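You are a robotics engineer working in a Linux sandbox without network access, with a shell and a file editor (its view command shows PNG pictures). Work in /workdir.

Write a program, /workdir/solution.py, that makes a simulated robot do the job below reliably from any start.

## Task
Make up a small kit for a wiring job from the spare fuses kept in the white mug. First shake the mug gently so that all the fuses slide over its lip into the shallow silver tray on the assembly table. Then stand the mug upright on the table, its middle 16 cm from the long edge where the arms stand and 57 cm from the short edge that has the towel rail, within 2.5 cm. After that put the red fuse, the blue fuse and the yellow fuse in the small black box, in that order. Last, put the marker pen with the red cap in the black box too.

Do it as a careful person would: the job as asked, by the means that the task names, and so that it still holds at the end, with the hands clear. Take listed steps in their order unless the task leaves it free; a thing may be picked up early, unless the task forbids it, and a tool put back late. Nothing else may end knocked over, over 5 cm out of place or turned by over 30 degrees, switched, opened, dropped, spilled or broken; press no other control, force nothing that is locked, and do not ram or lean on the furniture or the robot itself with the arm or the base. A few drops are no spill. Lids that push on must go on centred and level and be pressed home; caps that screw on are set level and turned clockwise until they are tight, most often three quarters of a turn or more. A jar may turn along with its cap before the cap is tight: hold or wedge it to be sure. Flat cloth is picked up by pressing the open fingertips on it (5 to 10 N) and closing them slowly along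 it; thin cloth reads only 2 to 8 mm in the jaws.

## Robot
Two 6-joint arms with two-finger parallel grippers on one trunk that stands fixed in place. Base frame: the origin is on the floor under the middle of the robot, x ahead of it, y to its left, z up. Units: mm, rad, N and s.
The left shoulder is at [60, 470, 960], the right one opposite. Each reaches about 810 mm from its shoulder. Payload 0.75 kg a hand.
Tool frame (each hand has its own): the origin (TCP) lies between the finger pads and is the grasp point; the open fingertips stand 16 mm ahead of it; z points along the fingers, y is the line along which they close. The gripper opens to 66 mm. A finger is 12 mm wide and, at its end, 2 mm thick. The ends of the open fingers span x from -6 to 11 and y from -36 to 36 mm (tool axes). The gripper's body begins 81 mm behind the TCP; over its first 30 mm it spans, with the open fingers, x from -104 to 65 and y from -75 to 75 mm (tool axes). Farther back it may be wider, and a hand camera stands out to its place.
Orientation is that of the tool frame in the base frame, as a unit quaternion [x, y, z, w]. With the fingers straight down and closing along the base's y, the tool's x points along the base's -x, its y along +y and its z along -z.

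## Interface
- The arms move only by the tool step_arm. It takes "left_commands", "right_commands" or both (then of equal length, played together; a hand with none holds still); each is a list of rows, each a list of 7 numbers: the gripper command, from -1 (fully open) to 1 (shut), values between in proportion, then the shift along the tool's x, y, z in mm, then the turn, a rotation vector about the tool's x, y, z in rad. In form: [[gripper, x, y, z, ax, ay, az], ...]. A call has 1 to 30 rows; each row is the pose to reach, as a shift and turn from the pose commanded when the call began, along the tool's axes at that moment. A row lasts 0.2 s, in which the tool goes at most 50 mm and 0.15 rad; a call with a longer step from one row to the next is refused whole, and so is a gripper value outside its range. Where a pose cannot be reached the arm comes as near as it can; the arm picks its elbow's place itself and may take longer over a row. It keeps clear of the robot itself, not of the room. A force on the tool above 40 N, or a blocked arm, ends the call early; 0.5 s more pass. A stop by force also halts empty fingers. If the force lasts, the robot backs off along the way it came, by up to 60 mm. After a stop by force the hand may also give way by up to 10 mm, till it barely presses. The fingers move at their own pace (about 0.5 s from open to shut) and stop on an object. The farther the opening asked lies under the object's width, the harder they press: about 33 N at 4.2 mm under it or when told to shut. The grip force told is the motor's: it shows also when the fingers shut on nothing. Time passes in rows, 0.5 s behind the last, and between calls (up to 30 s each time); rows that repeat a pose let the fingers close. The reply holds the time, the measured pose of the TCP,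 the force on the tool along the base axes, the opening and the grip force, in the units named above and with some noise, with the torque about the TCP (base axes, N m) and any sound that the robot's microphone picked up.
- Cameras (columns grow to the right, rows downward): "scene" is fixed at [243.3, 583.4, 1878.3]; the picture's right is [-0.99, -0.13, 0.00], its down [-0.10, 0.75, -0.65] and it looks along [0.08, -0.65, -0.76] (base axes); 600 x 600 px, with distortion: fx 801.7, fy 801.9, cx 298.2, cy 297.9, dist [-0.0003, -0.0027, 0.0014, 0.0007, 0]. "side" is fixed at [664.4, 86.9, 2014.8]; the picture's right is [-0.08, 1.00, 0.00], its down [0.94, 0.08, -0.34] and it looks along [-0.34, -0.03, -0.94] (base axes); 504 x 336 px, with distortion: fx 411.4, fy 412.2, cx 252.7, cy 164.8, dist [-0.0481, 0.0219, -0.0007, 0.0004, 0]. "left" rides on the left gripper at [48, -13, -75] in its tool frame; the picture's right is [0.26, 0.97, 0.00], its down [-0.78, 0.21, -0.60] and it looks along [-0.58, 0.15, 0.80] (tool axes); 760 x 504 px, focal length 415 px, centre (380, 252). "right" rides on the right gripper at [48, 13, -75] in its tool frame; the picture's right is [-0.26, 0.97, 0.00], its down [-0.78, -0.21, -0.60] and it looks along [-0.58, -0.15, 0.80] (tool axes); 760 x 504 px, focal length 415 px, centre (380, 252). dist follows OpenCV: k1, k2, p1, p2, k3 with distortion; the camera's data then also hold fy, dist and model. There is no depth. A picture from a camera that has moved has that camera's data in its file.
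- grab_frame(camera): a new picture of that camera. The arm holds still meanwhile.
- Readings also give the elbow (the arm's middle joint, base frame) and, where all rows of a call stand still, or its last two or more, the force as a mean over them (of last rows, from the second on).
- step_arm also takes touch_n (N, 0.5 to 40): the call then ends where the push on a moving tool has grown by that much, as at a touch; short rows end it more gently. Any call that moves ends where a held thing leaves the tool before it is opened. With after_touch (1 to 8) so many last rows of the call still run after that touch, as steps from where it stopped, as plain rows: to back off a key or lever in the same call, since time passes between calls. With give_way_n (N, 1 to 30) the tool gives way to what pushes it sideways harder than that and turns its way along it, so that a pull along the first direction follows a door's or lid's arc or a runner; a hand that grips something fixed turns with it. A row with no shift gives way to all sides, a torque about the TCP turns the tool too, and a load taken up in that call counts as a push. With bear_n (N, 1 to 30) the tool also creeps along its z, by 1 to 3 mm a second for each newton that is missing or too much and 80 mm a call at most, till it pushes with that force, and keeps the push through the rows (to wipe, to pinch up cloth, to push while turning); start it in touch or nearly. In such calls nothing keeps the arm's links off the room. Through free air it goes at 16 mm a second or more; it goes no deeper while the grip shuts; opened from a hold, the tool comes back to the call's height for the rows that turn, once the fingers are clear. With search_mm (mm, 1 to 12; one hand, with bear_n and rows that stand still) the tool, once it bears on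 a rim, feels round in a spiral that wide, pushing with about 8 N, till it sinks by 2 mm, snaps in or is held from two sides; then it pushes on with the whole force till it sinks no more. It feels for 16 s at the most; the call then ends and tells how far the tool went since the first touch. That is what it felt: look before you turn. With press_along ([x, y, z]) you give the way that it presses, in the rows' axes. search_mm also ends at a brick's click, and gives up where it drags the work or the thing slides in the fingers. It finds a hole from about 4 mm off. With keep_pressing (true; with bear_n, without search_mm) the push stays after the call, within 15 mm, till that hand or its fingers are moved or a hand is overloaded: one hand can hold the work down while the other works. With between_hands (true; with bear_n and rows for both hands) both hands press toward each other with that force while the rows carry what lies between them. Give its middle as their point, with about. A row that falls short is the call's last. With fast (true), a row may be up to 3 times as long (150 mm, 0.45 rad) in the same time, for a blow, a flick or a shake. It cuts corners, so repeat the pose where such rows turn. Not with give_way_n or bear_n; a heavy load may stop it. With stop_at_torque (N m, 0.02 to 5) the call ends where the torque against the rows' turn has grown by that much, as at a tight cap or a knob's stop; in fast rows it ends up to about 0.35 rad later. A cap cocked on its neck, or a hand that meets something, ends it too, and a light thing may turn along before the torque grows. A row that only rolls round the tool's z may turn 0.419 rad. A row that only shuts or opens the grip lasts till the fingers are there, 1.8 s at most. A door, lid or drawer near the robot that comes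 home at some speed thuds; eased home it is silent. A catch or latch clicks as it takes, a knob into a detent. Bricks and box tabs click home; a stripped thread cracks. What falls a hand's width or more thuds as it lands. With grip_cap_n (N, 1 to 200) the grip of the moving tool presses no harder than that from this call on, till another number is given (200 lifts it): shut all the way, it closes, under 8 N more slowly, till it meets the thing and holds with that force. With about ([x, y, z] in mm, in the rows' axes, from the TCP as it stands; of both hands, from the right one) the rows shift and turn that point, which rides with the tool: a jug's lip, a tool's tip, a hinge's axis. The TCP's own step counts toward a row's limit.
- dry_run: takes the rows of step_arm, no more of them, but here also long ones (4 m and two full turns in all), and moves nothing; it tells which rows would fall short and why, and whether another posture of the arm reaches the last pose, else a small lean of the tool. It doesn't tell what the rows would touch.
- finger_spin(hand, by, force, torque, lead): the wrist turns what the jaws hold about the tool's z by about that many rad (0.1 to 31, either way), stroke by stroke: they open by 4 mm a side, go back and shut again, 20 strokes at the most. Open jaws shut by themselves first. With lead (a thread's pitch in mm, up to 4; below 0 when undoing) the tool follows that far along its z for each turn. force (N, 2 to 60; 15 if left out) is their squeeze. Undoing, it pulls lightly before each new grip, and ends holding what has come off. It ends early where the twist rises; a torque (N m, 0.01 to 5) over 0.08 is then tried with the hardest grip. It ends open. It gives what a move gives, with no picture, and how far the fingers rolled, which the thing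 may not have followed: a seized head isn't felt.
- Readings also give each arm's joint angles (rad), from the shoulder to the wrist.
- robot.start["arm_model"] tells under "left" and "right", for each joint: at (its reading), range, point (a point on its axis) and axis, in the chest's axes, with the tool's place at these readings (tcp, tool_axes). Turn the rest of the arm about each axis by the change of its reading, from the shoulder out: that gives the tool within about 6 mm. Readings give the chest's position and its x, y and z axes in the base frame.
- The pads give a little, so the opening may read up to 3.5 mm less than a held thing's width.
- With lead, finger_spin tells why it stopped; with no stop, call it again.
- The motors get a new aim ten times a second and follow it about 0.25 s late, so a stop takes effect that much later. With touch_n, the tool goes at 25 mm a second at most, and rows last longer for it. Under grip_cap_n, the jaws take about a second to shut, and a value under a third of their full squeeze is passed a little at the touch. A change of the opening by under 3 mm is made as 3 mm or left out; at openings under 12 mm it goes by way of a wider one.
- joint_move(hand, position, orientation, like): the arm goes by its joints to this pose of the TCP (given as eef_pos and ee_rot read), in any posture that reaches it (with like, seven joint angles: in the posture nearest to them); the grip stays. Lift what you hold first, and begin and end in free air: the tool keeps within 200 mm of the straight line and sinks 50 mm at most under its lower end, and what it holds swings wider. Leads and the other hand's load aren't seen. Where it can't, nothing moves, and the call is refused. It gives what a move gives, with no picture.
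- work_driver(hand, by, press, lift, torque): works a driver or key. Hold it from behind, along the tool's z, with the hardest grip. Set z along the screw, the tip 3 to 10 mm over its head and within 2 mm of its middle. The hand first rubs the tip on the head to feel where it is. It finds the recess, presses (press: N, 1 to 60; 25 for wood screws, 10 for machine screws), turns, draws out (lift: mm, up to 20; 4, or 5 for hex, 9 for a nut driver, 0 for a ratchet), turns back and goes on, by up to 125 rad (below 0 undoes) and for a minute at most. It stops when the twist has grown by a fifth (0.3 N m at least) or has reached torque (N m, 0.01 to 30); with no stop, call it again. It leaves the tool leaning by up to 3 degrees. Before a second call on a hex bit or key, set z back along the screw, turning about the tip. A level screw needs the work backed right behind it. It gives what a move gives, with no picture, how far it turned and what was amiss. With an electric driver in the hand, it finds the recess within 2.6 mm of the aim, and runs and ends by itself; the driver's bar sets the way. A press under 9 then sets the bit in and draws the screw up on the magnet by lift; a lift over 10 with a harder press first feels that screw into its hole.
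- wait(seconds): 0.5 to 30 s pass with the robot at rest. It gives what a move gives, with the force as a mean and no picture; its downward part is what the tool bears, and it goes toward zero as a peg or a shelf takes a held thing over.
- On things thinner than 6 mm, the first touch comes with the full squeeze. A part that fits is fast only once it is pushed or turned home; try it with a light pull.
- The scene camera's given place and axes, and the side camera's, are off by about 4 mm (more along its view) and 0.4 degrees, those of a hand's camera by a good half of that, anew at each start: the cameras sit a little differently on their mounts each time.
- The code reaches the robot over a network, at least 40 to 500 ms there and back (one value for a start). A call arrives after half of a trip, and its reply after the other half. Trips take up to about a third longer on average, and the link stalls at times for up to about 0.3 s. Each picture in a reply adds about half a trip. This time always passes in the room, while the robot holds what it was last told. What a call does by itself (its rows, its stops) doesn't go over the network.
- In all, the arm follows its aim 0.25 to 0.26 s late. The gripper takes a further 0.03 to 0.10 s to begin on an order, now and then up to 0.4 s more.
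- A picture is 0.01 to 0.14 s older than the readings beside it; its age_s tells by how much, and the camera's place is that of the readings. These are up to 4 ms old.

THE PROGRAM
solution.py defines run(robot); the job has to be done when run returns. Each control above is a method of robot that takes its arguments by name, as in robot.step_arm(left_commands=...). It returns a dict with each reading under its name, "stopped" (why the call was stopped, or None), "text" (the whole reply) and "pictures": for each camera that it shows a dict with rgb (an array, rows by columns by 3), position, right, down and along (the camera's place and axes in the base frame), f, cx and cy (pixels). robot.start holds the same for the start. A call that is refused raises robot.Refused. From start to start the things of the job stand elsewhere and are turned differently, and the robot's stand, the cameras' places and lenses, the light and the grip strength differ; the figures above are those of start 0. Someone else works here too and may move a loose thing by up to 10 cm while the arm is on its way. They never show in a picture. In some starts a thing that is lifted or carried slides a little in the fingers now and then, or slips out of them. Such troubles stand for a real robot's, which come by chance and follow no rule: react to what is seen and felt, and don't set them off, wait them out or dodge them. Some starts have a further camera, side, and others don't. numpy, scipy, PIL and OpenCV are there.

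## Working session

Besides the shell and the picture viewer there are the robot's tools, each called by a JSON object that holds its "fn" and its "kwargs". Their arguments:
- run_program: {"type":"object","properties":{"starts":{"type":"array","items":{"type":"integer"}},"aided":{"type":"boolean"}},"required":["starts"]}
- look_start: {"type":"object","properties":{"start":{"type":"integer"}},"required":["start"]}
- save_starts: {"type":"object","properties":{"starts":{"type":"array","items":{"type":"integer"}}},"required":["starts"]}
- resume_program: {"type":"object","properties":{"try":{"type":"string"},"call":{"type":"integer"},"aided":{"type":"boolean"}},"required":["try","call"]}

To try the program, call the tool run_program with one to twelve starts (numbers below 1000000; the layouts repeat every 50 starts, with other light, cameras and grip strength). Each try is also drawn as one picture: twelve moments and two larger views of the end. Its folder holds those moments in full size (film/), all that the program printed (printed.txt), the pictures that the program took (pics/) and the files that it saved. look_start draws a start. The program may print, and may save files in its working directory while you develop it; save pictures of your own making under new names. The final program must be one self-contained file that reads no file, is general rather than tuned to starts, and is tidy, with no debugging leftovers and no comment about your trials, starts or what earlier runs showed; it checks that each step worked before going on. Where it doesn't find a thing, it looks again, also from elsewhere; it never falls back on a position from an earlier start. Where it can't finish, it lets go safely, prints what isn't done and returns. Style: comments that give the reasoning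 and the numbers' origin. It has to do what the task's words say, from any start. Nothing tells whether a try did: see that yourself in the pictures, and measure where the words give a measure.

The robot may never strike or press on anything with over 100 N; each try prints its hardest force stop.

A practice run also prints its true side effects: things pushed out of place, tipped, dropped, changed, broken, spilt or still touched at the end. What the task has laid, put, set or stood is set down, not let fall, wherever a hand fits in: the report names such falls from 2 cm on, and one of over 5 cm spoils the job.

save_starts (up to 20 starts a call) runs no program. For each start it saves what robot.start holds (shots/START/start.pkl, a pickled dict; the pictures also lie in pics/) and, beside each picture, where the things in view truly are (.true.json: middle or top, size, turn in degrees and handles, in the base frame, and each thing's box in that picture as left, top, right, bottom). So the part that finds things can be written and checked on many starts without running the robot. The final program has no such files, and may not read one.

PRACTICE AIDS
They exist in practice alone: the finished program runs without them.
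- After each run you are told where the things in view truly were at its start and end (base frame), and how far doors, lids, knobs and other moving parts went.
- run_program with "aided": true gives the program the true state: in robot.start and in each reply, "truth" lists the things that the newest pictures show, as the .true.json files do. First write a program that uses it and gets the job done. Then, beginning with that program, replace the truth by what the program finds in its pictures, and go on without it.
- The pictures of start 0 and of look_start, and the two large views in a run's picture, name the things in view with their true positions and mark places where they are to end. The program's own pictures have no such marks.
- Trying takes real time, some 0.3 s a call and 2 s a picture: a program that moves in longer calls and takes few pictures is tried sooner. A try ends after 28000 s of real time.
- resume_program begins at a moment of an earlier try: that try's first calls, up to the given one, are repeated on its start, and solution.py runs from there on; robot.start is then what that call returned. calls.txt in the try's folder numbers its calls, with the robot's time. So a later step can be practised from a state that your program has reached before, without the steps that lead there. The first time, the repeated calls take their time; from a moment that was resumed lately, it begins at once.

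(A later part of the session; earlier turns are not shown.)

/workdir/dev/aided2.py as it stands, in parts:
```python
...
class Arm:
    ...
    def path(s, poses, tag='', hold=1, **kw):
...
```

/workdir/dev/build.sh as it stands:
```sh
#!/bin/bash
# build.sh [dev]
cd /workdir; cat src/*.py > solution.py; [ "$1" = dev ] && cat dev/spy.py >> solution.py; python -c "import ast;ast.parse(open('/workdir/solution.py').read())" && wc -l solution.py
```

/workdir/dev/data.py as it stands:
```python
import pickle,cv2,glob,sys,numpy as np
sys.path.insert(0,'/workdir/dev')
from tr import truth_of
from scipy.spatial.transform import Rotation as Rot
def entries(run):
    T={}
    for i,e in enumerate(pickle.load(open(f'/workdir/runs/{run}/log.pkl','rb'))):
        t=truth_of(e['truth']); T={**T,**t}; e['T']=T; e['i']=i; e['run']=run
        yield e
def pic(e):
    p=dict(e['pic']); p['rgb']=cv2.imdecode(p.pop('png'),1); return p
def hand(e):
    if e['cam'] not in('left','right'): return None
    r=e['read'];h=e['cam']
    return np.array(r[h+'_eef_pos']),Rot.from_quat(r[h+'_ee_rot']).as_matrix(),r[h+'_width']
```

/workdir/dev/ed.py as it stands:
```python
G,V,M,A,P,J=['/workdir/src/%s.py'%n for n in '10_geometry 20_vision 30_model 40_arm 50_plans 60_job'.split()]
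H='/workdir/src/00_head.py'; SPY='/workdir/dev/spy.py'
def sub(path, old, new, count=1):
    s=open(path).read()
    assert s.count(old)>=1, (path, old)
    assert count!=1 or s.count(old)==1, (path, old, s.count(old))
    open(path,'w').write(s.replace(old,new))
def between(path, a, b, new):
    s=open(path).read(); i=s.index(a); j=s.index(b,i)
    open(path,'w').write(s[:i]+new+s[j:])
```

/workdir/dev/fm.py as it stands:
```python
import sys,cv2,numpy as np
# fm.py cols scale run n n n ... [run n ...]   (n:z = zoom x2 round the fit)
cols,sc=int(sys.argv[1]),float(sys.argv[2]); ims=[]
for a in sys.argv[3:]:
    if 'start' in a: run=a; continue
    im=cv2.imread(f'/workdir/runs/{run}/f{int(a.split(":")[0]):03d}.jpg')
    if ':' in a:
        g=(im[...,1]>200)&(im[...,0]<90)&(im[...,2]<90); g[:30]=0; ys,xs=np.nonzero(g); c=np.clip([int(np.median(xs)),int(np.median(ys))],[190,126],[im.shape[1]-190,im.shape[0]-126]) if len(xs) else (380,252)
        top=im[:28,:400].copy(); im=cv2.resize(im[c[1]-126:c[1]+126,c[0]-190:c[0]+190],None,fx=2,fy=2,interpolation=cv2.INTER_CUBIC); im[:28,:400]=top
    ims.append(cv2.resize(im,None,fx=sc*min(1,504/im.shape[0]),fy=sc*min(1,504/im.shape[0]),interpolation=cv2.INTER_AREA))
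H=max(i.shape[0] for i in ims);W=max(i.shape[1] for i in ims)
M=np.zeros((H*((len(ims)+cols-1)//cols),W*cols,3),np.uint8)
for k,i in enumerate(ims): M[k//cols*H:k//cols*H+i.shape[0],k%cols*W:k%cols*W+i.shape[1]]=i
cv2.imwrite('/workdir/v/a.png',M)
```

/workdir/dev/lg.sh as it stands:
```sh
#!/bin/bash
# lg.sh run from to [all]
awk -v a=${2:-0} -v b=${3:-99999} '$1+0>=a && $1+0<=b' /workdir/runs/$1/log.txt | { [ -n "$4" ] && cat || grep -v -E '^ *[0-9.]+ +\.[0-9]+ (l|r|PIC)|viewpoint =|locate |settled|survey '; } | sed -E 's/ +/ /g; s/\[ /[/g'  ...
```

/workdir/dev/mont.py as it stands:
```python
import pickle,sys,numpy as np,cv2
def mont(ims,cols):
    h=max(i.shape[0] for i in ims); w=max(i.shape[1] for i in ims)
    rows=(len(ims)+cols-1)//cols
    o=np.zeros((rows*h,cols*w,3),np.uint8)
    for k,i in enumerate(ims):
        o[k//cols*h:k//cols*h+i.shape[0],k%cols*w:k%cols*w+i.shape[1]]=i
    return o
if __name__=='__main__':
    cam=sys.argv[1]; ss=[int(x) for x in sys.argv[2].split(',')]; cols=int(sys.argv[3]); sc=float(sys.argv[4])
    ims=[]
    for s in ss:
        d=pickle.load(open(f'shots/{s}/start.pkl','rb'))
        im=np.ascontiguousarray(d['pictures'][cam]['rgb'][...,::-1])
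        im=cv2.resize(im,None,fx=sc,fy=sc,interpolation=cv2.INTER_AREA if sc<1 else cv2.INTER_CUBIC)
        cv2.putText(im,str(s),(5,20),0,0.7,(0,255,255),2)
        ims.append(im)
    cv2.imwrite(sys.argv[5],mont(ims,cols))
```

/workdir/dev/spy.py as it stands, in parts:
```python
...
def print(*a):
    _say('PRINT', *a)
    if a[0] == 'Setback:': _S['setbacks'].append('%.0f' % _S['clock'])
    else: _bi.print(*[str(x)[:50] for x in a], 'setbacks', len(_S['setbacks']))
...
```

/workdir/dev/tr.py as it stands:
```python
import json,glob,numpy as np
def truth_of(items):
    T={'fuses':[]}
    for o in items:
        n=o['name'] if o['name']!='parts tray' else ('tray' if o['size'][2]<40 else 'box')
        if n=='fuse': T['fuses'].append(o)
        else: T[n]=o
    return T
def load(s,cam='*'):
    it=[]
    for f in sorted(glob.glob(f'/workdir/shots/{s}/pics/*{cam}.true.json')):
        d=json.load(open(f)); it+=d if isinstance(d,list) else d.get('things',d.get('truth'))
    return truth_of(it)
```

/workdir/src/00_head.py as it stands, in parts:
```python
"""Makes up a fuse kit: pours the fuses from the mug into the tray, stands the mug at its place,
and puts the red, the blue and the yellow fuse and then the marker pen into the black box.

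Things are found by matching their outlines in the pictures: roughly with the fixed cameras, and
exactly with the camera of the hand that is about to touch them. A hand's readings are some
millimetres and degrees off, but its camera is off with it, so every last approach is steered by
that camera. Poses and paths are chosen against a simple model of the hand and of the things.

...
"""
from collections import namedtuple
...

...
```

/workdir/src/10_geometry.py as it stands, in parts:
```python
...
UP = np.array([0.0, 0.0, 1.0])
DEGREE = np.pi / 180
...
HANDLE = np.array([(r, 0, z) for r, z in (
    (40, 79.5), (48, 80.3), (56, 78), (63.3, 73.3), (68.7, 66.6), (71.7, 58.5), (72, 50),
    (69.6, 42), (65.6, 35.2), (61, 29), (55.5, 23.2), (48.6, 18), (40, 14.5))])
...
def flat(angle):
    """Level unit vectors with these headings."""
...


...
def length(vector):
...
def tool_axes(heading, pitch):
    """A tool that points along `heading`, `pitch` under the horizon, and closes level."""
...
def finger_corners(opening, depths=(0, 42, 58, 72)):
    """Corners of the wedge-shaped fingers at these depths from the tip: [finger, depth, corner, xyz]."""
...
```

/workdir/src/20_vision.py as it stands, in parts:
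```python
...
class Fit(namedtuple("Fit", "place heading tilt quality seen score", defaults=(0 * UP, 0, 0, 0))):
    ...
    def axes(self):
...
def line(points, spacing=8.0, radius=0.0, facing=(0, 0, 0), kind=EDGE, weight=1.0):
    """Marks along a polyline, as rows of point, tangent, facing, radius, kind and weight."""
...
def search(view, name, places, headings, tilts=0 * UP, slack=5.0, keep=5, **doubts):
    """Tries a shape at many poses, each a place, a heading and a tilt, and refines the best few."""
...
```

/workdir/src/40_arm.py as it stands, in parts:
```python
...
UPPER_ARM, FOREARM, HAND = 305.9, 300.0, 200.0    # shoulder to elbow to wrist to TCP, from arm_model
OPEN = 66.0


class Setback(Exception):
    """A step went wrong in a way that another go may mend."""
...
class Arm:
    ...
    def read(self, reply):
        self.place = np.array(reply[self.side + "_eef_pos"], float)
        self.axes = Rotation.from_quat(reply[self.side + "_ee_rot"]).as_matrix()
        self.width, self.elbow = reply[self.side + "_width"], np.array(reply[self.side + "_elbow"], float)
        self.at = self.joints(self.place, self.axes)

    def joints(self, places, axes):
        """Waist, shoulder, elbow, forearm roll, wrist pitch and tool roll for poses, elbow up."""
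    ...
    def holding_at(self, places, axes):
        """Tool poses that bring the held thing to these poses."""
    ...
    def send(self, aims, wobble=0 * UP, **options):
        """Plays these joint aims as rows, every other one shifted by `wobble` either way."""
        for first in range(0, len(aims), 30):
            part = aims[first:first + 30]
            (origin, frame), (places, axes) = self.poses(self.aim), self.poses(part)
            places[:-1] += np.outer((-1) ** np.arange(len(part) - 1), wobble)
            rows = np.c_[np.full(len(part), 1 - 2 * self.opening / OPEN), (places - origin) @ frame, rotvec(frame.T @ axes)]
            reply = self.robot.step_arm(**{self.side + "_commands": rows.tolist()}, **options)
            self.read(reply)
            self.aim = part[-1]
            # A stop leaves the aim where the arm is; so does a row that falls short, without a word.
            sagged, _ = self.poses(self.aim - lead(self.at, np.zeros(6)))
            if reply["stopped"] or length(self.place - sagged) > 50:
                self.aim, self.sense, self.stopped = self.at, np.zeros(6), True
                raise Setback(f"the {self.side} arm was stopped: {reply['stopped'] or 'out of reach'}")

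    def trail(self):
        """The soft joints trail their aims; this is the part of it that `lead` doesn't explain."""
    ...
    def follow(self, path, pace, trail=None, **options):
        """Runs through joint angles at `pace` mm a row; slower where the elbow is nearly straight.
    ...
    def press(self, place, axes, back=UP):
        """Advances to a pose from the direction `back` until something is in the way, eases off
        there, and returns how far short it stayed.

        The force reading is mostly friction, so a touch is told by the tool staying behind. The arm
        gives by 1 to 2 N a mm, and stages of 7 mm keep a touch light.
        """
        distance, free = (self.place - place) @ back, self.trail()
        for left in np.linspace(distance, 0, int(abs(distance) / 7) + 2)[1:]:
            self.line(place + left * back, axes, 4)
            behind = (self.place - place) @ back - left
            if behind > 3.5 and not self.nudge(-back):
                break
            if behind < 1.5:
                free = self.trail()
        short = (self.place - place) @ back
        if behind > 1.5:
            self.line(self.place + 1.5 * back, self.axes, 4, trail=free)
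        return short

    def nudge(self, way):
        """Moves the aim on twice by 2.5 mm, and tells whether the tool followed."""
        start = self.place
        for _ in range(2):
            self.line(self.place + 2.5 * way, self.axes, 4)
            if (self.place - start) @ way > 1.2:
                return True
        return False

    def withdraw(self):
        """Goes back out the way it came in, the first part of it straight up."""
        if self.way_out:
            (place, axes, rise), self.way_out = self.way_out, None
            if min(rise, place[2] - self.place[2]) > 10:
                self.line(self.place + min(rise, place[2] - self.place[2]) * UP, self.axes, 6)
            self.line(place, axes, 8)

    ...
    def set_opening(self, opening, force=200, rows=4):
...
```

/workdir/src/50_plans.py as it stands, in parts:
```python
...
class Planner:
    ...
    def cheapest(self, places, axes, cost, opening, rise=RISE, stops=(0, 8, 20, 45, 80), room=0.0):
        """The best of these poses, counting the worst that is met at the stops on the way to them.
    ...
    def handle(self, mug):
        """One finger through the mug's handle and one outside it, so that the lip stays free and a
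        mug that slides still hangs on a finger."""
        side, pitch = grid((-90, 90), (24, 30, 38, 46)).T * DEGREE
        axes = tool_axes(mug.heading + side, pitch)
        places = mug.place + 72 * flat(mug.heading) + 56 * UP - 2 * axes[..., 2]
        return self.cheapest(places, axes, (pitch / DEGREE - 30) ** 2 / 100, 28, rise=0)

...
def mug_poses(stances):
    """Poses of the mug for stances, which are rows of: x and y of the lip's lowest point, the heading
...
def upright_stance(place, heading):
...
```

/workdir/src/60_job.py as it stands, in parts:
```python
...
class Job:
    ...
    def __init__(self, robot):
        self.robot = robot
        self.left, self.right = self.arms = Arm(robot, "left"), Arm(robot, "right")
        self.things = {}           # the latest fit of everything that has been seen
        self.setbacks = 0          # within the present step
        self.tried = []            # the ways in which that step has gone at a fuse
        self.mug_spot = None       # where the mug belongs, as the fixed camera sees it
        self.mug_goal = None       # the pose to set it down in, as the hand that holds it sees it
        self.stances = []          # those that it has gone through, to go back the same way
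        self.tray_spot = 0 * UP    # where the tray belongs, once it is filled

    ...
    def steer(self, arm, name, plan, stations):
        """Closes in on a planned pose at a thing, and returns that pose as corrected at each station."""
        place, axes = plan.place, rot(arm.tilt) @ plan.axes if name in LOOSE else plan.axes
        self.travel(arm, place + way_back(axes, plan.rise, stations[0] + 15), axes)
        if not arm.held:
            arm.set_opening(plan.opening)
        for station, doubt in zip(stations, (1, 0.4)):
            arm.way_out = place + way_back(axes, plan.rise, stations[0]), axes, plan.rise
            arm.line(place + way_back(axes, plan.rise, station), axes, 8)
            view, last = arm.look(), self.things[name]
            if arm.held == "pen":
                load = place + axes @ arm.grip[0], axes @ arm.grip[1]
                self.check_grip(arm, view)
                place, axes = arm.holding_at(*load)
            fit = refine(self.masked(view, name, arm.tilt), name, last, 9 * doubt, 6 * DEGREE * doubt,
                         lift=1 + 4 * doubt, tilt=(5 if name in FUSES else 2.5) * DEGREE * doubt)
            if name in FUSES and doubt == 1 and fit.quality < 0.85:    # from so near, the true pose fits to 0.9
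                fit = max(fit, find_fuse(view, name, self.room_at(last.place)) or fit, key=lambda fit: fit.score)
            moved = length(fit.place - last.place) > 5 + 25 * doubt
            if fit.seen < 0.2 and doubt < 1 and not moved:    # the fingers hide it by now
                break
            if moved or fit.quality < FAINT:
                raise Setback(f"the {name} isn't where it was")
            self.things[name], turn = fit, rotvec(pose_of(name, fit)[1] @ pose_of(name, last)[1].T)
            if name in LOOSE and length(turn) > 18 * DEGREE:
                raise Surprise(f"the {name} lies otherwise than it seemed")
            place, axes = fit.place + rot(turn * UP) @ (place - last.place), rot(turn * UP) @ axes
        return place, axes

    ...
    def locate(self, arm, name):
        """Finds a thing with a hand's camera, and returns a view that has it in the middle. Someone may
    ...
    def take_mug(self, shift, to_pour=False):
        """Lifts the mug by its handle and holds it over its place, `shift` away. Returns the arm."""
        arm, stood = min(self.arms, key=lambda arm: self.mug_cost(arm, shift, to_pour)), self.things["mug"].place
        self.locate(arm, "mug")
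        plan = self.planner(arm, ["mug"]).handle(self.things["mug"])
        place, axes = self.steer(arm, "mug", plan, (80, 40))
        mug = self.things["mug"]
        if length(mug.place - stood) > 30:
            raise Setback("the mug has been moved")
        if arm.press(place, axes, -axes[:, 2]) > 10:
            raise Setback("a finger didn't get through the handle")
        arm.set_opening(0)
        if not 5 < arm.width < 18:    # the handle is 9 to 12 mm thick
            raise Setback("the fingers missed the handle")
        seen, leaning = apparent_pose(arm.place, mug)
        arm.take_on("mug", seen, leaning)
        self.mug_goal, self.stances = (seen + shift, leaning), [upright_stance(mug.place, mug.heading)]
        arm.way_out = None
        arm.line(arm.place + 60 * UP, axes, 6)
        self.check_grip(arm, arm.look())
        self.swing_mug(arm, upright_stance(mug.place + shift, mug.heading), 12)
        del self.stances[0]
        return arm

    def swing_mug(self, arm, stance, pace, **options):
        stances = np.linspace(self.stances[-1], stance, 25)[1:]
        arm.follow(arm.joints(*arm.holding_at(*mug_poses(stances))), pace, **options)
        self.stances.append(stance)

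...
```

View /workdir/v/a.png

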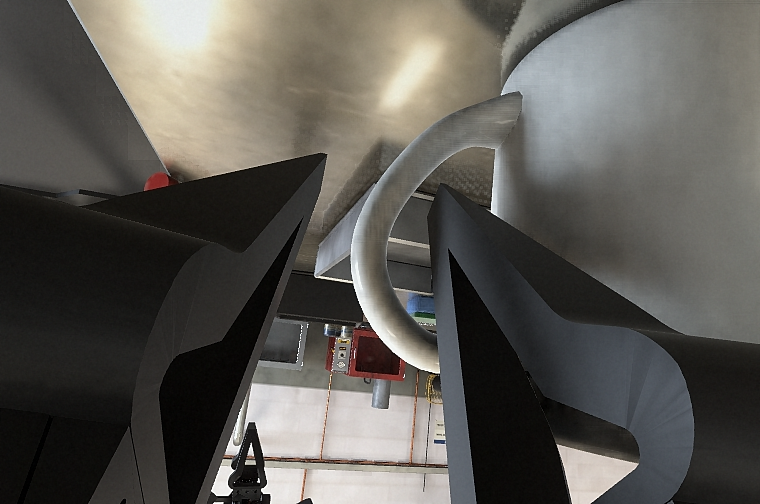

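```bash
cd /workdir && cat > dev/t_handle.py <<'E'
from lib import *
H=np.array([np.interp(np.linspace(0,12,120),np.arange(13),c) for c in HANDLE.T]).T
def finger_pts(op):
    c=finger_corners(op,np.arange(0,45,1.5))
    e=[c[:,:,i]*(1-s)+c[:,:,(i+1)%4]*s for i in range(4) for s in np.linspace(0,1,8)]
    return np.concatenate([x.reshape(-1,3) for x in e])
for pitch in (24,30,38,46,52):
    for op in (28,32,36):
        for r in (72,70):
            out=[]
            for z in (48,50,52,54,56,58):
                ax=tool_axes(np.pi/2,pitch*DEGREE); pl=np.array([r,0,z])-2*ax[:,2]
                P=pl+finger_pts(op)@ax.T
                d=length(P[:,None]-H); up=d[:,H[:,2]>60].min()-4.5; lo=d[:,H[:,2]<40].min()-4.5; mid=d[:,(H[:,2]>=40)&(H[:,2]<=60)].min()-4.5
                wall=(length(P[:,:2])-39)[P[:,2]<95].min()
                out.append('%d: %.1f/%.1f'%(z,up,lo))
            print(pitch,op,r,'|',' | '.join(out),'| mid %.1f wall %.1f'%(mid,wall))
E
cd dev && python t_handle.py; grep -h "steer .* mug Plan" ../runs/02[5-8]*/log.txt | sed -E 's/.* p ([0-9]+) .*/\1/' | sort | uniq -c
```

```text
24 28 72 | 48: 10.2/2.4 | 50: 9.5/3.6 | 52: 8.6/4.7 | 54: 7.5/5.8 | 56: 6.3/6.8 | 58: 5.0/7.8 | mid 7.8 wall 7.4
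24 28 70 | 48: 10.4/4.0 | 50: 9.8/5.1 | 52: 9.4/6.3 | 54: 8.9/7.5 | 56: 7.4/8.5 | 58: 6.0/9.5 | mid 7.9 wall 5.5
24 32 72 | 48: 12.0/4.0 | 50: 11.3/5.1 | 52: 10.1/6.3 | 54: 8.9/7.5 | 56: 7.4/8.5 | 58: 6.0/9.5 | mid 9.6 wall 5.5
24 32 70 | 48: 12.2/5.6 | 50: 11.7/6.7 | 52: 11.3/7.9 | 54: 9.9/9.1 | 56: 8.4/10.2 | 58: 6.9/11.2 | mid 9.9 wall 3.7
24 36 72 | 48: 13.9/5.6 | 50: 12.7/6.7 | 52: 11.3/7.9 | 54: 9.9/9.1 | 56: 8.4/10.2 | 58: 6.9/11.2 | mid 11.5 wall 3.7
24 36 70 | 48: 14.1/7.0 | 50: 13.7/8.3 | 52: 12.3/9.5 | 54: 10.8/10.7 | 56: 9.3/11.9 | 58: 7.7/12.9 | mid 11.9 wall 1.9
30 28 72 | 48: 9.9/2.1 | 50: 9.0/3.2 | 52: 7.9/4.4 | 54: 6.8/5.5 | 56: 5.5/6.5 | 58: 4.1/7.5 | mid 7.5 wall 6.4
30 28 70 | 48: 10.1/3.6 | 50: 9.7/4.8 | 52: 9.1/6.0 | 54: 7.8/7.1 | 56: 6.4/8.2 | 58: 5.0/9.2 | mid 7.9 wall 4.6
30 32 72 | 48: 11.5/3.6 | 50: 10.4/4.8 | 52: 9.1/6.0 | 54: 7.8/7.1 | 56: 6.4/8.2 | 58: 5.0/9.2 | mid 9.4 wall 4.6
30 32 70 | 48: 12.0/5.2 | 50: 11.4/6.4 | 52: 10.0/7.5 | 54: 8.6/8.7 | 56: 7.3/9.8 | 58: 5.9/10.8 | mid 9.9 wall 2.8
30 36 72 | 48: 12.8/5.2 | 50: 11.4/6.4 | 52: 10.0/7.5 | 54: 8.6/8.7 | 56: 7.3/9.8 | 58: 5.9/10.8 | mid 11.2 wall 2.8
30 36 70 | 48: 13.7/6.6 | 50: 12.3/7.9 | 52: 10.9/9.1 | 54: 9.4/10.2 | 56: 7.9/11.4 | 58: 6.4/12.5 | mid 11.9 wall 1.0
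38 28 72 | 48: 8.6/1.4 | 50: 7.5/2.6 | 52: 6.3/3.7 | 54: 5.1/4.8 | 56: 3.8/5.8 | 58: 2.6/6.8 | mid 7.1 wall 5.0
38 28 70 | 48: 9.6/3.0 | 50: 8.3/4.1 | 52: 7.1/5.2 | 54: 5.9/6.4 | 56: 4.6/7.5 | 58: 3.4/8.5 | mid 7.9 wall 3.1
38 32 72 | 48: 9.6/3.0 | 50: 8.3/4.1 | 52: 7.1/5.2 | 54: 5.9/6.4 | 56: 4.6/7.5 | 58: 3.4/8.5 | mid 8.9 wall 3.1
38 32 70 | 48: 10.4/4.4 | 50: 9.1/5.6 | 52: 7.9/6.8 | 54: 6.7/7.9 | 56: 5.4/9.0 | 58: 4.1/10.1 | mid 9.9 wall 1.3
38 36 72 | 48: 10.4/4.4 | 50: 9.1/5.6 | 52: 7.9/6.8 | 54: 6.7/7.9 | 56: 5.4/9.0 | 58: 4.1/10.1 | mid 10.8 wall 1.3
38 36 70 | 48: 11.0/5.8 | 50: 9.7/7.0 | 52: 8.4/8.3 | 54: 7.0/9.4 | 56: 5.7/10.5 | 58: 4.4/11.7 | mid 11.9 wall -0.5
46 28 72 | 48: 6.0/0.5 | 50: 5.0/1.7 | 52: 3.9/2.7 | 54: 2.9/3.8 | 56: 1.8/4.9 | 58: 0.8/5.9 | mid 6.6 wall 3.7
46 28 70 | 48: 6.7/1.9 | 50: 5.7/3.1 | 52: 4.6/4.2 | 54: 3.6/5.3 | 56: 2.5/6.4 | 58: 1.5/7.6 | mid 7.9 wall 1.8
46 32 72 | 48: 6.7/1.9 | 50: 5.7/3.1 | 52: 4.6/4.2 | 54: 3.6/5.3 | 56: 2.5/6.4 | 58: 1.5/7.6 | mid 8.5 wall 1.8
46 32 70 | 48: 7.3/3.2 | 50: 6.2/4.5 | 52: 5.1/5.7 | 54: 4.0/6.8 | 56: 2.9/8.0 | 58: 1.8/9.1 | mid 9.9 wall -0.1
46 36 72 | 48: 7.3/3.2 | 50: 6.2/4.5 | 52: 5.1/5.7 | 54: 4.0/6.8 | 56: 2.9/8.0 | 58: 1.8/9.1 | mid 10.5 wall -0.1
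46 36 70 | 48: 7.6/4.6 | 50: 6.5/5.8 | 52: 5.4/7.2 | 54: 4.3/8.4 | 56: 3.2/9.5 | 58: 2.2/10.7 | mid 11.9 wall -2.0
52 28 72 | 48: 3.7/-0.3 | 50: 2.8/0.8 | 52: 1.9/2.0 | 54: 1.0/3.1 | 56: 0.1/4.3 | 58: -0.8/5.4 | mid 6.3 wall 2.8
52 28 70 | 48: 4.3/1.1 | 50: 3.4/2.4 | 52: 2.5/3.5 | 54: 1.6/4.7 | 56: 0.7/5.9 | 58: -0.2/7.1 | mid 7.8 wall 0.9
52 32 72 | 48: 4.3/1.1 | 50: 3.4/2.4 | 52: 2.5/3.5 | 54: 1.6/4.7 | 56: 0.7/5.9 | 58: -0.2/7.1 | mid 8.2 wall 0.9
52 32 70 | 48: 4.6/2.5 | 50: 3.7/3.8 | 52: 2.7/5.1 | 54: 1.8/6.3 | 56: 0.9/7.5 | 58: 0.0/8.7 | mid 9.8 wall -1.0
52 36 72 | 48: 4.6/2.5 | 50: 3.7/3.8 | 52: 2.7/5.1 | 54: 1.8/6.3 | 56: 0.9/7.5 | 58: 0.0/8.7 | mid 10.2 wall -1.0
52 36 70 | 48: 4.8/3.9 | 50: 3.9/5.3 | 52: 3.0/6.6 | 54: 2.1/7.9 | 56: 1.2/9.1 | 58: 0.2/10.3 | mid 11.8 wall -3.0
      1 24
     43 30
      1 38
      2 46
```

```bash
cd /workdir && cat > dev/t_pourz.py <<'E'
import glob,re,numpy as np
for f in sorted(glob.glob('/workdir/runs/02[6-9]_start*/log.txt')+glob.glob('/workdir/runs/03*_start*/log.txt')):
    E=[];arm='';ez=None;T=[];mv=''
    for l in open(f):
        m=re.search(r'take_mug = (\w+)',l)
        if m and not E: arm=m.group(1)
        m=re.search(r'refine mug .* ERR \[([^\]]+)\].*ttilt 0',l)
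        if m and not E: ez=np.array(m.group(1).split(),float)
        m=re.search(r'true mug \[([^\]]+)\] (\d+) read \[([^\]]+)\]',l)
        if m: E.append(np.array(m.group(3).split(),float)-np.array(m.group(1).split(','),float)); T.append(int(m.group(2)))
    if E: print(f.split('/')[-2],arm,'grasp err',ez,'pour err',np.round(E[0]),np.round(E[min(4,len(E)-1)]),T[:5])
E
python dev/t_pourz.py
```

```text
026_start15 left grasp err [5.6 6.3 9.8] pour err [ 5.  8. 11.] [11. 12. 11.] [81, 96, 104, 112, 120]
026_start16 left grasp err [11.4  3.4 18.3] pour err [15.  9. 12.] [24. 12. 14.] [79, 93, 101, 109, 118]
026_start18 right grasp err [ 3.9 -4.8  9. ] pour err [10. -6.  9.] [ 13. -10.   8.] [82, 97, 104, 114, 121]
026_start21 left grasp err [-3.2 -2.3 -0. ] pour err [ 2.  3. -3.] [ 0.  1. -7.] [88, 103, 111, 118, 127]
026_start22 left grasp err [ 4.8 19.2 14.1] pour err [ 5. 10. 12.] [15. 15. 16.] [81, 95, 104, 112, 120]
026_start23 left grasp err [-25.5  -6.3  -4.1] pour err [-13.  -2.  -9.] [-20.  -6. -16.] [90, 104, 113, 120, 128]
026_start24 left grasp err [2.1 5.1 5.2] pour err [4. 7. 8.] [6. 7. 4.] [84, 99, 107, 114, 122]
026_start25 right grasp err [-2.9  1.1  1.9] pour err [-1. -5. -2.] [-3. -6. -6.] [87, 102, 110, 118, 125]
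026_start26 left grasp err [-9.  -4.6 -0.7] pour err [-3. -7. -5.] [-6. -8. -4.] [86, 101, 110, 117, 125]
026_start27 left grasp err [-0.8 -2.4  6.9] pour err [ 1. -2.  5.] [3. 2. 8.] [85, 100, 108, 116, 124]
026_start40 left grasp err [ 8.1  1.5 17.1] pour err [ 2. 13. 13.] [12. 19. 15.] [82, 96, 103, 112, 120]
026_start84 left grasp err [-4.7 -5.7 -1.8] pour err [ -2. -10.  -3.] [ -3. -12.  -3.] [88, 102, 109, 117, 125]
027_start22 left grasp err [ 7.4  2.1 15. ] pour err [ 6.  5. 10.] [14.  9. 15.] [79, 94, 102, 110, 118]
027_start24 left grasp err [2.  4.7 5.7] pour err [ 5. 12. 10.] [ 7. 12.  4.] [86, 101, 109, 117, 125]
027_start29 right grasp err [ 11.5 -11.2  13.6] pour err [14. -9. 17.] [ 20. -12.  12.] [84, 98, 106, 115, 121]
027_start30 left grasp err [-0.9  0.9  3.1] pour err [-3.  6.  2.] [-2.  7. -1.] [84, 99, 106, 114, 122]
027_start31 left grasp err [0.8 5.8 1.2] pour err [ 1. 11.  0.] [ 2. 10. -3.] [84, 99, 107, 114, 122]
027_start32 left grasp err [1.  5.  3.5] pour err [-1.  4. -1.] [-1.  4. -0.] [79, 94, 102, 110, 117]
027_start33 left grasp err [4.9 3.2 8.2] pour err [7. 7. 2.] [ 9.  7. -0.] [82, 96, 104, 112, 120]
027_start35 left grasp err [-4.8 -4.6  0.2] pour err [-5.  3. -0.] [-7.  2. -6.] [84, 100, 108, 116, 124]
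027_start40 left grasp err [ 7.8  1.9 14.6] pour err [ 9. 12. 15.] [15. 18. 13.] [80, 95, 103, 111, 119]
027_start67 left grasp err [3.2 5.2 7.9] pour err [ 6. 10.  5.] [ 7. 12.  2.] [84, 99, 107, 115, 122]
027_start77 left grasp err [-0.1 -2.9  8.3] pour err [-2.  2.  3.] [1. 3. 8.] [88, 102, 111, 118, 127]
027_start84 left grasp err [-5.5 -5.6 -2. ] pour err [-8.  1. -2.] [-7. -1. -3.] [85, 100, 108, 116, 124]
028_start36 left grasp err [-2.3  4.6 -2.1] pour err [-1.  2.  1.] [-4.  1. -7.] [89, 104, 112, 119, 128]
028_start37 left grasp err [-8.4 -6.5 -2.7] pour err [-9. -3. -7.] [-16.  -8. -13.] [89, 104, 112, 120, 128]
028_start39 right grasp err [ 13.5 -13.   14. ] pour err [  7. -12.  16.] [ 18. -17.  20.] [76, 90, 99, 107, 115]
028_start41 left grasp err [-7.5 -4.7 -5. ] pour err [-6.  1. -9.] [-10.  -4. -17.] [87, 102, 109, 117, 125]
028_start42 right grasp err [10.1 -8.9 19.2] pour err [ 12. -11.  22.] [ 20. -16.  22.] [77, 91, 100, 106, 115]
028_start43 left grasp err [5.6 6.6 7.9] pour err [ 8. 11.  7.] [11. 13.  3.] [83, 98, 105, 114, 122]
028_start44 left grasp err [0.6 9.8 6.4] pour err [12. 16. 17.] [15. 21. 17.] [85, 96, 102, 109, 118]
028_start45 left grasp err [2.9 2.4 8.1] pour err [1. 6. 6.] [5. 8. 7.] [79, 94, 102, 110, 118]
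028_start46 left grasp err [ 2.  -1.3  7.9] pour err [4. 3. 5.] [8. 6. 7.] [84, 99, 107, 114, 122]
028_start48 left grasp err [-1.5  1.4  0.3] pour err [0. 8. 1.] [ 1.  8. -4.] [88, 104, 112, 119, 128]
028_start49 right grasp err [ 2.3 -3.9  0.1] pour err [-3. -6. -8.] [ -6.  -3. -10.] [82, 97, 104, 113, 120]
028_start52 left grasp err [-7.  -5.  -0.3] pour err [-5. -1. -5.] [-8. -2. -1.] [85, 82, 97, 105, 113]
```

```bash
cd /workdir && cp -r src src_bak6 && cat > dev/e7.py <<'E'
import sys; sys.path.insert(0,'/workdir/dev')
from ed import *
sub(A,'''        self.at = self.joints(self.place, self.axes)
''','''        self.at, self.upthrust = self.joints(self.place, self.axes), reply[self.side + "_contact_force"][2]
''')
sub(A,'length(self.place - sagged) > 50','length(self.place - sagged) > 60')
between(A,'        The force reading is mostly friction, so','    def withdraw','''        The force reading is mostly friction, so a touch is told by the tool staying behind. The arm
        gives by 1 to 2 N a mm, and stages of 7 mm keep a touch light.
        """
        distance, free = (self.place - place) @ back, self.trail()
        for left in np.linspace(distance, 0, int(abs(distance) / 7) + 2)[1:]:
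            self.line(place + left * back, axes, 4)
            behind = (self.place - place) @ back - left
            easy = behind < 1.5 and self.upthrust < FIRM
            if self.upthrust > FIRM or (behind > 3.5 and not self.nudge(-back)):
                break
            if easy:
                free = self.trail()
        short = (self.place - place) @ back
        if not easy:
            self.line(self.place + 1.5 * back, self.axes, 4, trail=free)
        return short

    def nudge(self, way):
        """Moves the aim on twice by 2.5 mm, and tells whether the tool followed."""
        start = self.place
        for _ in range(2):
            self.line(self.place + 2.5 * way, self.axes, 4)
            if self.upthrust > FIRM or (self.place - start) @ way > 1.2:
                return self.upthrust <= FIRM
        return False

''')
sub(A,'''OPEN = 66.0
''','''OPEN = 66.0
FIRM = 19.0    # an upward force that is a touch for certain: in free air friction reads as 11 N at most
''')
sub(P,'''        places = mug.place + 72 * flat(mug.heading) + 56 * UP - 2 * axes[..., 2]
        return self.cheapest(places, axes, (pitch / DEGREE - 30) ** 2 / 100, 28, rise=0)''',
'''        # This height leaves the wedge of the inner finger as much room above as below: 7 mm, or 4 if steep.
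        places = mug.place + 72 * flat(mug.heading) + np.outer(60 - pitch / DEGREE / 6, UP) - 2 * axes[..., 2]
        return self.cheapest(places, axes, (pitch / DEGREE - 30) ** 2 / 60, 30, rise=0)''')
sub(J,'moved = length(fit.place - last.place) > 5 + 25 * doubt','moved = length((fit.place - last.place)[:2]) > 5 + 30 * doubt')
sub(J,'''        self.locate(arm, "mug")
        plan =''','''        self.locate(arm, "mug")
        if length((self.things["mug"].place - stood)[:2]) > 28:
            raise Setback("the mug has been moved")
        plan =''')
sub(J,'''        if length(mug.place - stood) > 30:
            raise Setback("the mug has been moved")
        if arm.press''','''        if arm.press''')
sub(J,'''        self.mug_goal, self.stances = (seen + shift, leaning), [upright_stance(mug.place, mug.heading)]
        arm.way_out = None
''','''        self.mug_goal, self.drift = (seen + shift, leaning), np.clip(mug.place - stood, -20, 20)
        self.stances, arm.way_out = [upright_stance(mug.place - self.drift, mug.heading)], None
''')
sub(J,'upright_stance(mug.place + shift, mug.heading), 12)','upright_stance(mug.place - self.drift + shift, mug.heading), 12)')
sub(J,'''        stances = np.linspace(self.stances[-1], stance, 25)[1:]
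        arm.follow(arm.joints(*arm.holding_at(*mug_poses(stances))), pace, **options)''','''        places, axes = mug_poses(np.linspace(self.stances[-1], stance, 25)[1:])
        arm.follow(arm.joints(*arm.holding_at(places + self.drift, axes)), pace, **options)''')
sub(J,'''        self.stances = []  ''','''        self.drift = 0 * UP        # how far that hand's readings are off the fixed camera's
        self.stances = []  ''')
sub(J,"# those that it has gone through","# those that the mug has gone through")
sub(J,'''        arm.set_opening(plan.opening)
        arm.withdraw()

    def draw_out''','''        arm.set_opening(plan.opening)
        if container == "box" and plan.opening < 20:    # a fuse left on edge would be in the pen's way: tip it over
            arm.line(arm.place + 10 * UP, axes, 5)
            arm.line(arm.place + np.copysign(16, (fit.place - place) @ axes[:, 1]) * axes[:, 1], axes, 5)
        arm.withdraw()

    def draw_out''')
E
python dev/e7.py && dev/build.sh dev && diff -r src_bak6 src | grep -c '^[<>]'; cat dev/ed.py | tail -8; sed -n 60,140p dev/spy.py
```

```text
1607 solution.py
43
def sub(path, old, new, count=1):
    s=open(path).read()
    assert s.count(old)>=1, (path, old)
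    assert count!=1 or s.count(old)==1, (path, old, s.count(old))
    open(path,'w').write(s.replace(old,new))
def between(path, a, b, new):
    s=open(path).read(); i=s.index(a); j=s.index(b,i)
    open(path,'w').write(s[:i]+new+s[j:])
        cv2.line(im, tuple(a), tuple(b), (0, 255, 0), 1, cv2.LINE_AA, 4)
    cv2.putText(im, path + ' %s q%.2f' % (name, fit.quality), (4, 20), 0, 0.7, (0, 255, 255), 2)
    cv2.imwrite(path + '.jpg', im)
def _wrap_fit(f):
    def g(view, name, *a, **k):
        _S['depth'] += 1; t = _tm.process_time()
        try: fit = f(view, name, *a, **k)
        finally: _S['depth'] -= 1
        if _S['depth'] == 0:
            if fit is None: _say('   ', f.__name__, name, None); return fit
            _S['n'] += 1; tf = _true_fit(name, fit)
            per = np.pi / 2 if name in FUSES else 2 * np.pi if name == 'mug' else np.pi
            err = 'ERR %s yaw %.1f ttilt %d' % (fit.place - tf[0].place, np.degrees(wrap(fit.heading - tf[0].heading, per)), tf[1]) if tf else ''
            _say('   #%d' % _S['n'], f.__name__, name, fit.place, 'h %.0f' % np.degrees(fit.heading), 'tilt', np.degrees(fit.tilt[:2]), 'q %.2f seen %.2f' % (fit.quality, fit.seen), err, '%.1fs' % (_tm.process_time() - t))
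            _draw(view, name, fit, 'f%03d' % _S['n'])
            _S['log'].append(dict(n=_S['n'], f=f.__name__, name=name, png=cv2.imencode('.png', view.rgb)[1] if view is not _S.get('lastview') else None, open=np.packbits(view.open), eye=view.eye, axes=view.axes, focal=view.focal, middle=view.middle,
                                  pivot=view.pivot, on_hand=view.on_hand, fit=tuple(fit), args=[tuple(x) if isinstance(x, tuple) else x for x in a if not callable(x) and not (isinstance(x, np.ndarray) and x.size > 500)], kw={n: tuple(x) if isinstance(x, tuple) else x for n, x in k.items()}, T=dict(_S['T']),
                                  things={n: tuple(x) for n, x in _S['job'].things.items()}))
            _S['lastview'] = view
        return fit
    return g
refine, search, find_fuse = map(_wrap_fit, (refine, search, find_fuse))
def _short(x):
    if isinstance(x, Arm): return x.side
    if isinstance(x, Plan): return 'Plan(%.1f at %s h %.0f p %.0f open %.0f)' % (x.cost, x.place, np.degrees(heading_of(x.axes[:, 1])) - 90, np.degrees(np.arcsin(np.clip(-x.axes[2, 2], -1, 1))), x.opening)
    if isinstance(x, (View, Fit)): return '_'
    if isinstance(x, (tuple, list)): return ' '.join(map(_short, x))
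    if isinstance(x, np.ndarray) and x.ndim > 1: return '[]'
    if isinstance(x, (float, np.floating)): return '%.1f' % x
    return str(x)
def _wrap(cls, n, enter=True):
    f = getattr(cls, n)
    def g(s, *a, **k):
        if enter: _say(n, _short(a))
        _S['ind'] += 1
        try: r = f(s, *a, **k)
        finally: _S['ind'] -= 1
        if r is not None and n not in ('locate', 'view_from'): _say(n, '=', _short(r), ('| off %s' % (s.place - a[0])) if n == 'press' else '')
        if n == 'settle': _say('settled', s.place - a[0], '%.1f' % np.degrees(length(rotvec(s.axes.T @ a[1]))), np.round(s.trail * 1000).astype(int).tolist())
        if n == 'take_mug' or n == 'check_grip' or (n == 'swing_mug'):
            arm = r if n == 'take_mug' else a[0]
            if arm.held: p, R = arm.load_pose(); _say('   LOAD', arm.held, p + (R @ [19, 0, 47.5] if arm.held == 'mug' else 0), 'tilt %.1f' % np.degrees(np.arccos(R[2, 2])), 'true(last pic)', {k: _S['T'].get(arm.held, {}).get(k) for k in ('centre', 'tilt', 'yaw')})
        if n == 'fuses_in': _say('   TRUE fuses', [(o['centre'], o['yaw'], o['tilt']) for o in _S['T'].get('fuses', [])])
        return r
    setattr(cls, n, g)
for _n in 'recover steer survey locate fuses_in check_grip get_bearings mug_shift take_mug swing_mug set_mug_down pour stand_mug take put draw_out fetch_fuse get_at find_lost slide_tray put_tray_back box_up clear_away'.split(): _wrap(Job, _n)
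for _n in 'grasp wall drop fingertip handle pour viewpoint'.split(): _wrap(Planner, _n, False)
for _n in 'press'.split(): _wrap(Arm, _n, False)
_wrap(Arm, 'fold'); _wrap(Job, 'mug_cost', False)
_stays = Job.tray_stays
def _stays2(s, arm, first):
    views = []; look = s.fixed_view
    s.fixed_view = lambda c: (views.append(look(c)), views[-1])[1]
    try: r = _stays(s, arm, first)
    finally: del s.fixed_view
    first = copy(first); first.open = views[0].open; fit = s.things['tray']
    m = [v.quality(SHAPES['tray'], *pose_of('tray', fit), 1.5) for v in (first, views[0])]
    _S['n'] += 1; _draw(views[0], 'tray', fit, 'f%03d' % _S['n'])
    _say('   #%d' % _S['n'], 'tray_stays', r, 'seen %.2f drop %.2f' % (m[0][1], m[0][0] - m[1][0]), 'true mug', _S['T']['mug']['centre'], _S['T']['mug']['tilt'], 'read', arm.load_pose()[0] + arm.load_pose()[1] @ [19, 0, 47.5], 'fuses', [o['centre'] for o in _S['T']['fuses']])
    return r
Job.tray_stays = _stays2
_init = Job.__init__
def _init2(s, robot): _init(s, robot); _S['job'] = s
Job.__init__ = _init2
_run = run
def run(robot):
    if 'truth' in robot.start: _truth(robot.start['truth'])
    t = _tm.process_time()
    try: _run(_Spy(robot))
    except Exception: _say(_tb.format_exc()); _bi.print(_tb.format_exc()[-400:])
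    finally:
        _pk.dump(_S['log'], open('fits.pkl', 'wb'))
        m, c = _true_fit('mug'), _true_fit('corner')
        if m and c: print('RESULT mug axis', (m[0].place - c[0].place - [160, -570, 0])[:2], 'cpu %.0f' % (_tm.process_time() - t))
```

```bash
cd /workdir && python - <<'E'
import glob,re,numpy as np
D=[]
for f in sorted(glob.glob('/workdir/runs/02[3-8]_start*/log.txt')):
    last=None;inloc=False
    for l in open(f):
        if 'locate' in l and 'mug' in l: inloc=True
        m=re.search(r'search mug \[([^\]]+)\]',l)
        if m:
            p=np.array(m.group(1).split(),float)
            if inloc and last is not None: D.append((round(float(np.hypot(*(p-last)[:2]))),f.split('/')[-2]))
            inloc=False; last=p
print(len(D),sorted(D)[::-1][:10])
E
W=170 dev/lg.sh 028_start37 150 193 all | tail -24; W=170 dev/lg.sh 028_start43 175 192 all | tail -14
```

```text
47 [(19, '028_start41'), (17, '028_start41'), (17, '028_start39'), (16, '027_start84'), (16, '026_start84'), (15, '028_start42'), (15, '027_start33'), (15, '026_start84'), (14, '028_start52'), (14, '028_start49')]
 156.8 fuses_in = red fuse blue fuse yellow fuse 
 156.8 TRUE fuses [([453.0, -88.0, 932.0], -85.0, 162), ([495.0, -79.0, 938.0], 121.0, 90), ([466.0, -58.0, 928.0], 106.0, 0)]
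 156.8 get_at red fuse red fuse blue fuse yellow fuse
 156.8 grasp = Plan(4.6 at [453.7 -87.2 939.1] h -84 p 80 open 56) 
 156.8 grasp = Plan(53.4 at [452.9 -79.9 940.1] h -84 p 40 open 40) 
 156.8 take right red fuse Plan(4.6 at [453.7 -87.2 939.1] h -84 p 80 open 56)
 156.8 steer right red fuse Plan(4.6 at [453.7 -87.2 939.1] h -84 p 80 open 56) 70 30
 176.5 .68 r 19 [455.8 -104. 1026.2] F [-16. -12. -5.] w 66.0 0.0 J [61 79 162] 
 178.2 .69 r 4 [457.7 -103.4 1024.7] F [-20. -16. -11.] w 55.9 0.1 J [62 78 162] 
 179.9 .70 r 5 [452.9 -99. 1007.8] F [5. 4. 7.] w 55.9 0.2 J [62 84 159] 
 179.9 .71 PIC right
 179.9 #30 refine red fuse [446.3 -89.2 934.4] h 277 tilt [17.8 3.9] q 0.95 seen 0.84 ERR [-0.8 -0.4 2.2] yaw 1.8 ttilt 162 0.9s
 183.7 .72 r 6 [452.4 -90.5 974.2] F [4. 3. 6.] w 55.9 0.2 J [63 94 148] 
 183.7 .73 PIC right
 183.7 #31 refine red fuse [446. -88.7 934.6] h 276 tilt [18.7 3.1] q 0.93 seen 0.84 ERR [-1. 0. 2.5] yaw 1.5 ttilt 162 0.8s
 183.7 steer = [452. -88.2 942.7] [] 
 186.3 .74 r 3 [453.1 -89.2 968.9] F [9. 6. 13.] w 55.6 0.0 J [63 95 146] 
 187.8 .75 r 4 [453.5 -87.2 968.7] F [11. 7. 18.] w 55.8 0.1 J [63 95 144] 
 188.9 .76 r 2 [453.8 -87. 968.6] F [5. 2. 16.] w 55.6 0.0 J [63 95 144] 
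 190.0 .77 r 2 [454.4 -86.6 968.3] F [13. 9. 22.] w 55.6 0.0 J [63 96 143] 
 191.9 .78 r 6 [454.4 -86.1 969.1] F [-6. -5. 2.] w 55.9 0.1 J [63 94 144] 
 191.9 press = 27.6 | off [2.4 2.1 28.4]
 191.9 PRINT Setback: a finger landed beside the red fuse on something else
 191.9 recover 
 181.3 .68 r 8 [520.1 -100.6 974.1] F [-15. -13. -2.] w 32.0 0.1 J [46 134 78] 
 181.3 .69 PIC right
 181.3 #32 refine blue fuse [533.5 -92.1 935.3] h 191 tilt [42.2 59.6] q 0.81 seen 0.69 ERR [-6.9 -0.2 3.1] yaw -32.8 ttilt 0 0.8s
 181.3 steer = [525.5 -96.9 944.1] [] 
 184.2 .70 r 4 [525.6 -97.2 967.6] F [-14. -11. -1.] w 32.0 0.0 J [48 132 76] 
 185.8 .71 r 5 [525.8 -97.8 963.1] F [0. -1. 5.] w 32.0 0.0 J [49 133 75] 
 187.3 .72 r 4 [526.9 -95.7 962.2] F [4. 4. 11.] w 31.6 0.2 J [49 134 72] 
 188.4 .73 r 2 [527.6 -95. 962. ] F [7. 6. 13.] w 31.5 0.0 J [49 134 71] 
 189.5 .74 r 2 [527.7 -94.7 961.9] F [5. 5. 14.] w 31.5 0.1 J [49 135 71] 
 191.4 .75 r 6 [528.4 -94.2 963.9] F [-4. -6. 2.] w 32.0 0.0 J [49 134 72] 
 191.4 press = 19.8 | off [2.9 2.7 21.8]
 191.4 PRINT Setback: a finger landed beside the blue fuse on something else
 191.4 recover 
```

```bash
cd /workdir && python dev/fm.py 2 0.9 028_start37 30 31 028_start43 31 32; W=170 dev/lg.sh 028_start43 135 182 | tail -22
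```

```text
 140.0 fuses_in tray
 143.7 #26 search tray [516.4 -64.7 917. ] h 89 tilt [-3.6 -1.1] q 0.85 seen 0.71 ERR [4.4 -0.7 -3. ] yaw -2.1 ttilt 0 0.8s
 143.7 #27 find_fuse red fuse [526.2 -117.8 931.6] h 341 tilt [15.9 -14.8] q 0.89 seen 0.84 ERR [2.9 0.6 -0.4] yaw 2.4 ttilt 17 3.2s
 143.7 #28 find_fuse blue fuse [530.5 -99.9 942.8] h 179 tilt [36. 51.5] q 0.88 seen 0.69 ERR [3.9 8.2 5.8] yaw 19.9 ttilt 17 3.1s
 143.7 #29 find_fuse yellow fuse [494.5 -64.1 924.7] h 290 tilt [1.2 -2.2] q 0.90 seen 0.84 ERR [6.1 0.9 -3. ] yaw -1.2 ttilt 180 3.5s
 143.7 fuses_in = red fuse blue fuse yellow fuse 
 143.7 TRUE fuses [([525.0, -113.0, 934.0], 159.0, 17), ([539.0, -96.0, 928.0], -136.0, 0), ([494.0, -63.0, 928.0], -69.0, 180)]
 143.7 get_at red fuse red fuse blue fuse yellow fuse
 143.7 grasp = Plan(9.8 at [523.5 -129.3 940.5] h -96 p 70 open 53) 
 143.7 grasp = Plan(8.0 at [522.1 -104. 951.6] h 63 p 53 open 32) 
 143.7 grasp = Plan(1.2 at [525.4 -113.3 942.5] h 77 p 69 open 45) 
 143.7 fingertip = Plan(9.8 at [515.2 -118.5 947.4] h -23 p 55 open 0) 
 143.7 grasp = Plan(104.4 at [520.3 -106. 940.3] h -68 p 34 open 45) 
 143.7 grasp = Plan(81.1 at [526.5 -91.9 949.7] h -87 p 31 open 40) 
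 143.7 grasp = Plan(1.2 at [525.4 -113.3 942.5] h 77 p 69 open 45) 
 143.7 fingertip = Plan(544.7 at [517.2 -105.9 946.6] h -52 p 45 open 0) 
 143.7 take right blue fuse Plan(8.0 at [522.1 -104. 951.6] h 63 p 53 open 32)
 143.7 steer right blue fuse Plan(8.0 at [522.1 -104. 951.6] h 63 p 53 open 32) 70 30
 174.3 #30 refine blue fuse [534.9 -93.8 938. ] h 191 tilt [44.2 55.2] q 0.85 seen 0.69 ERR [-5.4 -1.8 5.7] yaw -33.4 ttilt 0 1.0s
 174.3 #31 find_fuse blue fuse [548. -92.2 929. ] h 46 tilt [0.3 0.6] q 0.68 seen 0.84 ERR [4.7 8. 1. ] yaw 1.9 ttilt 0 3.1s
 181.3 #32 refine blue fuse [533.5 -92.1 935.3] h 191 tilt [42.2 59.6] q 0.81 seen 0.69 ERR [-6.9 -0.2 3.1] yaw -32.8 ttilt 0 0.8s
 181.3 steer = [525.5 -96.9 944.1] [] 
```

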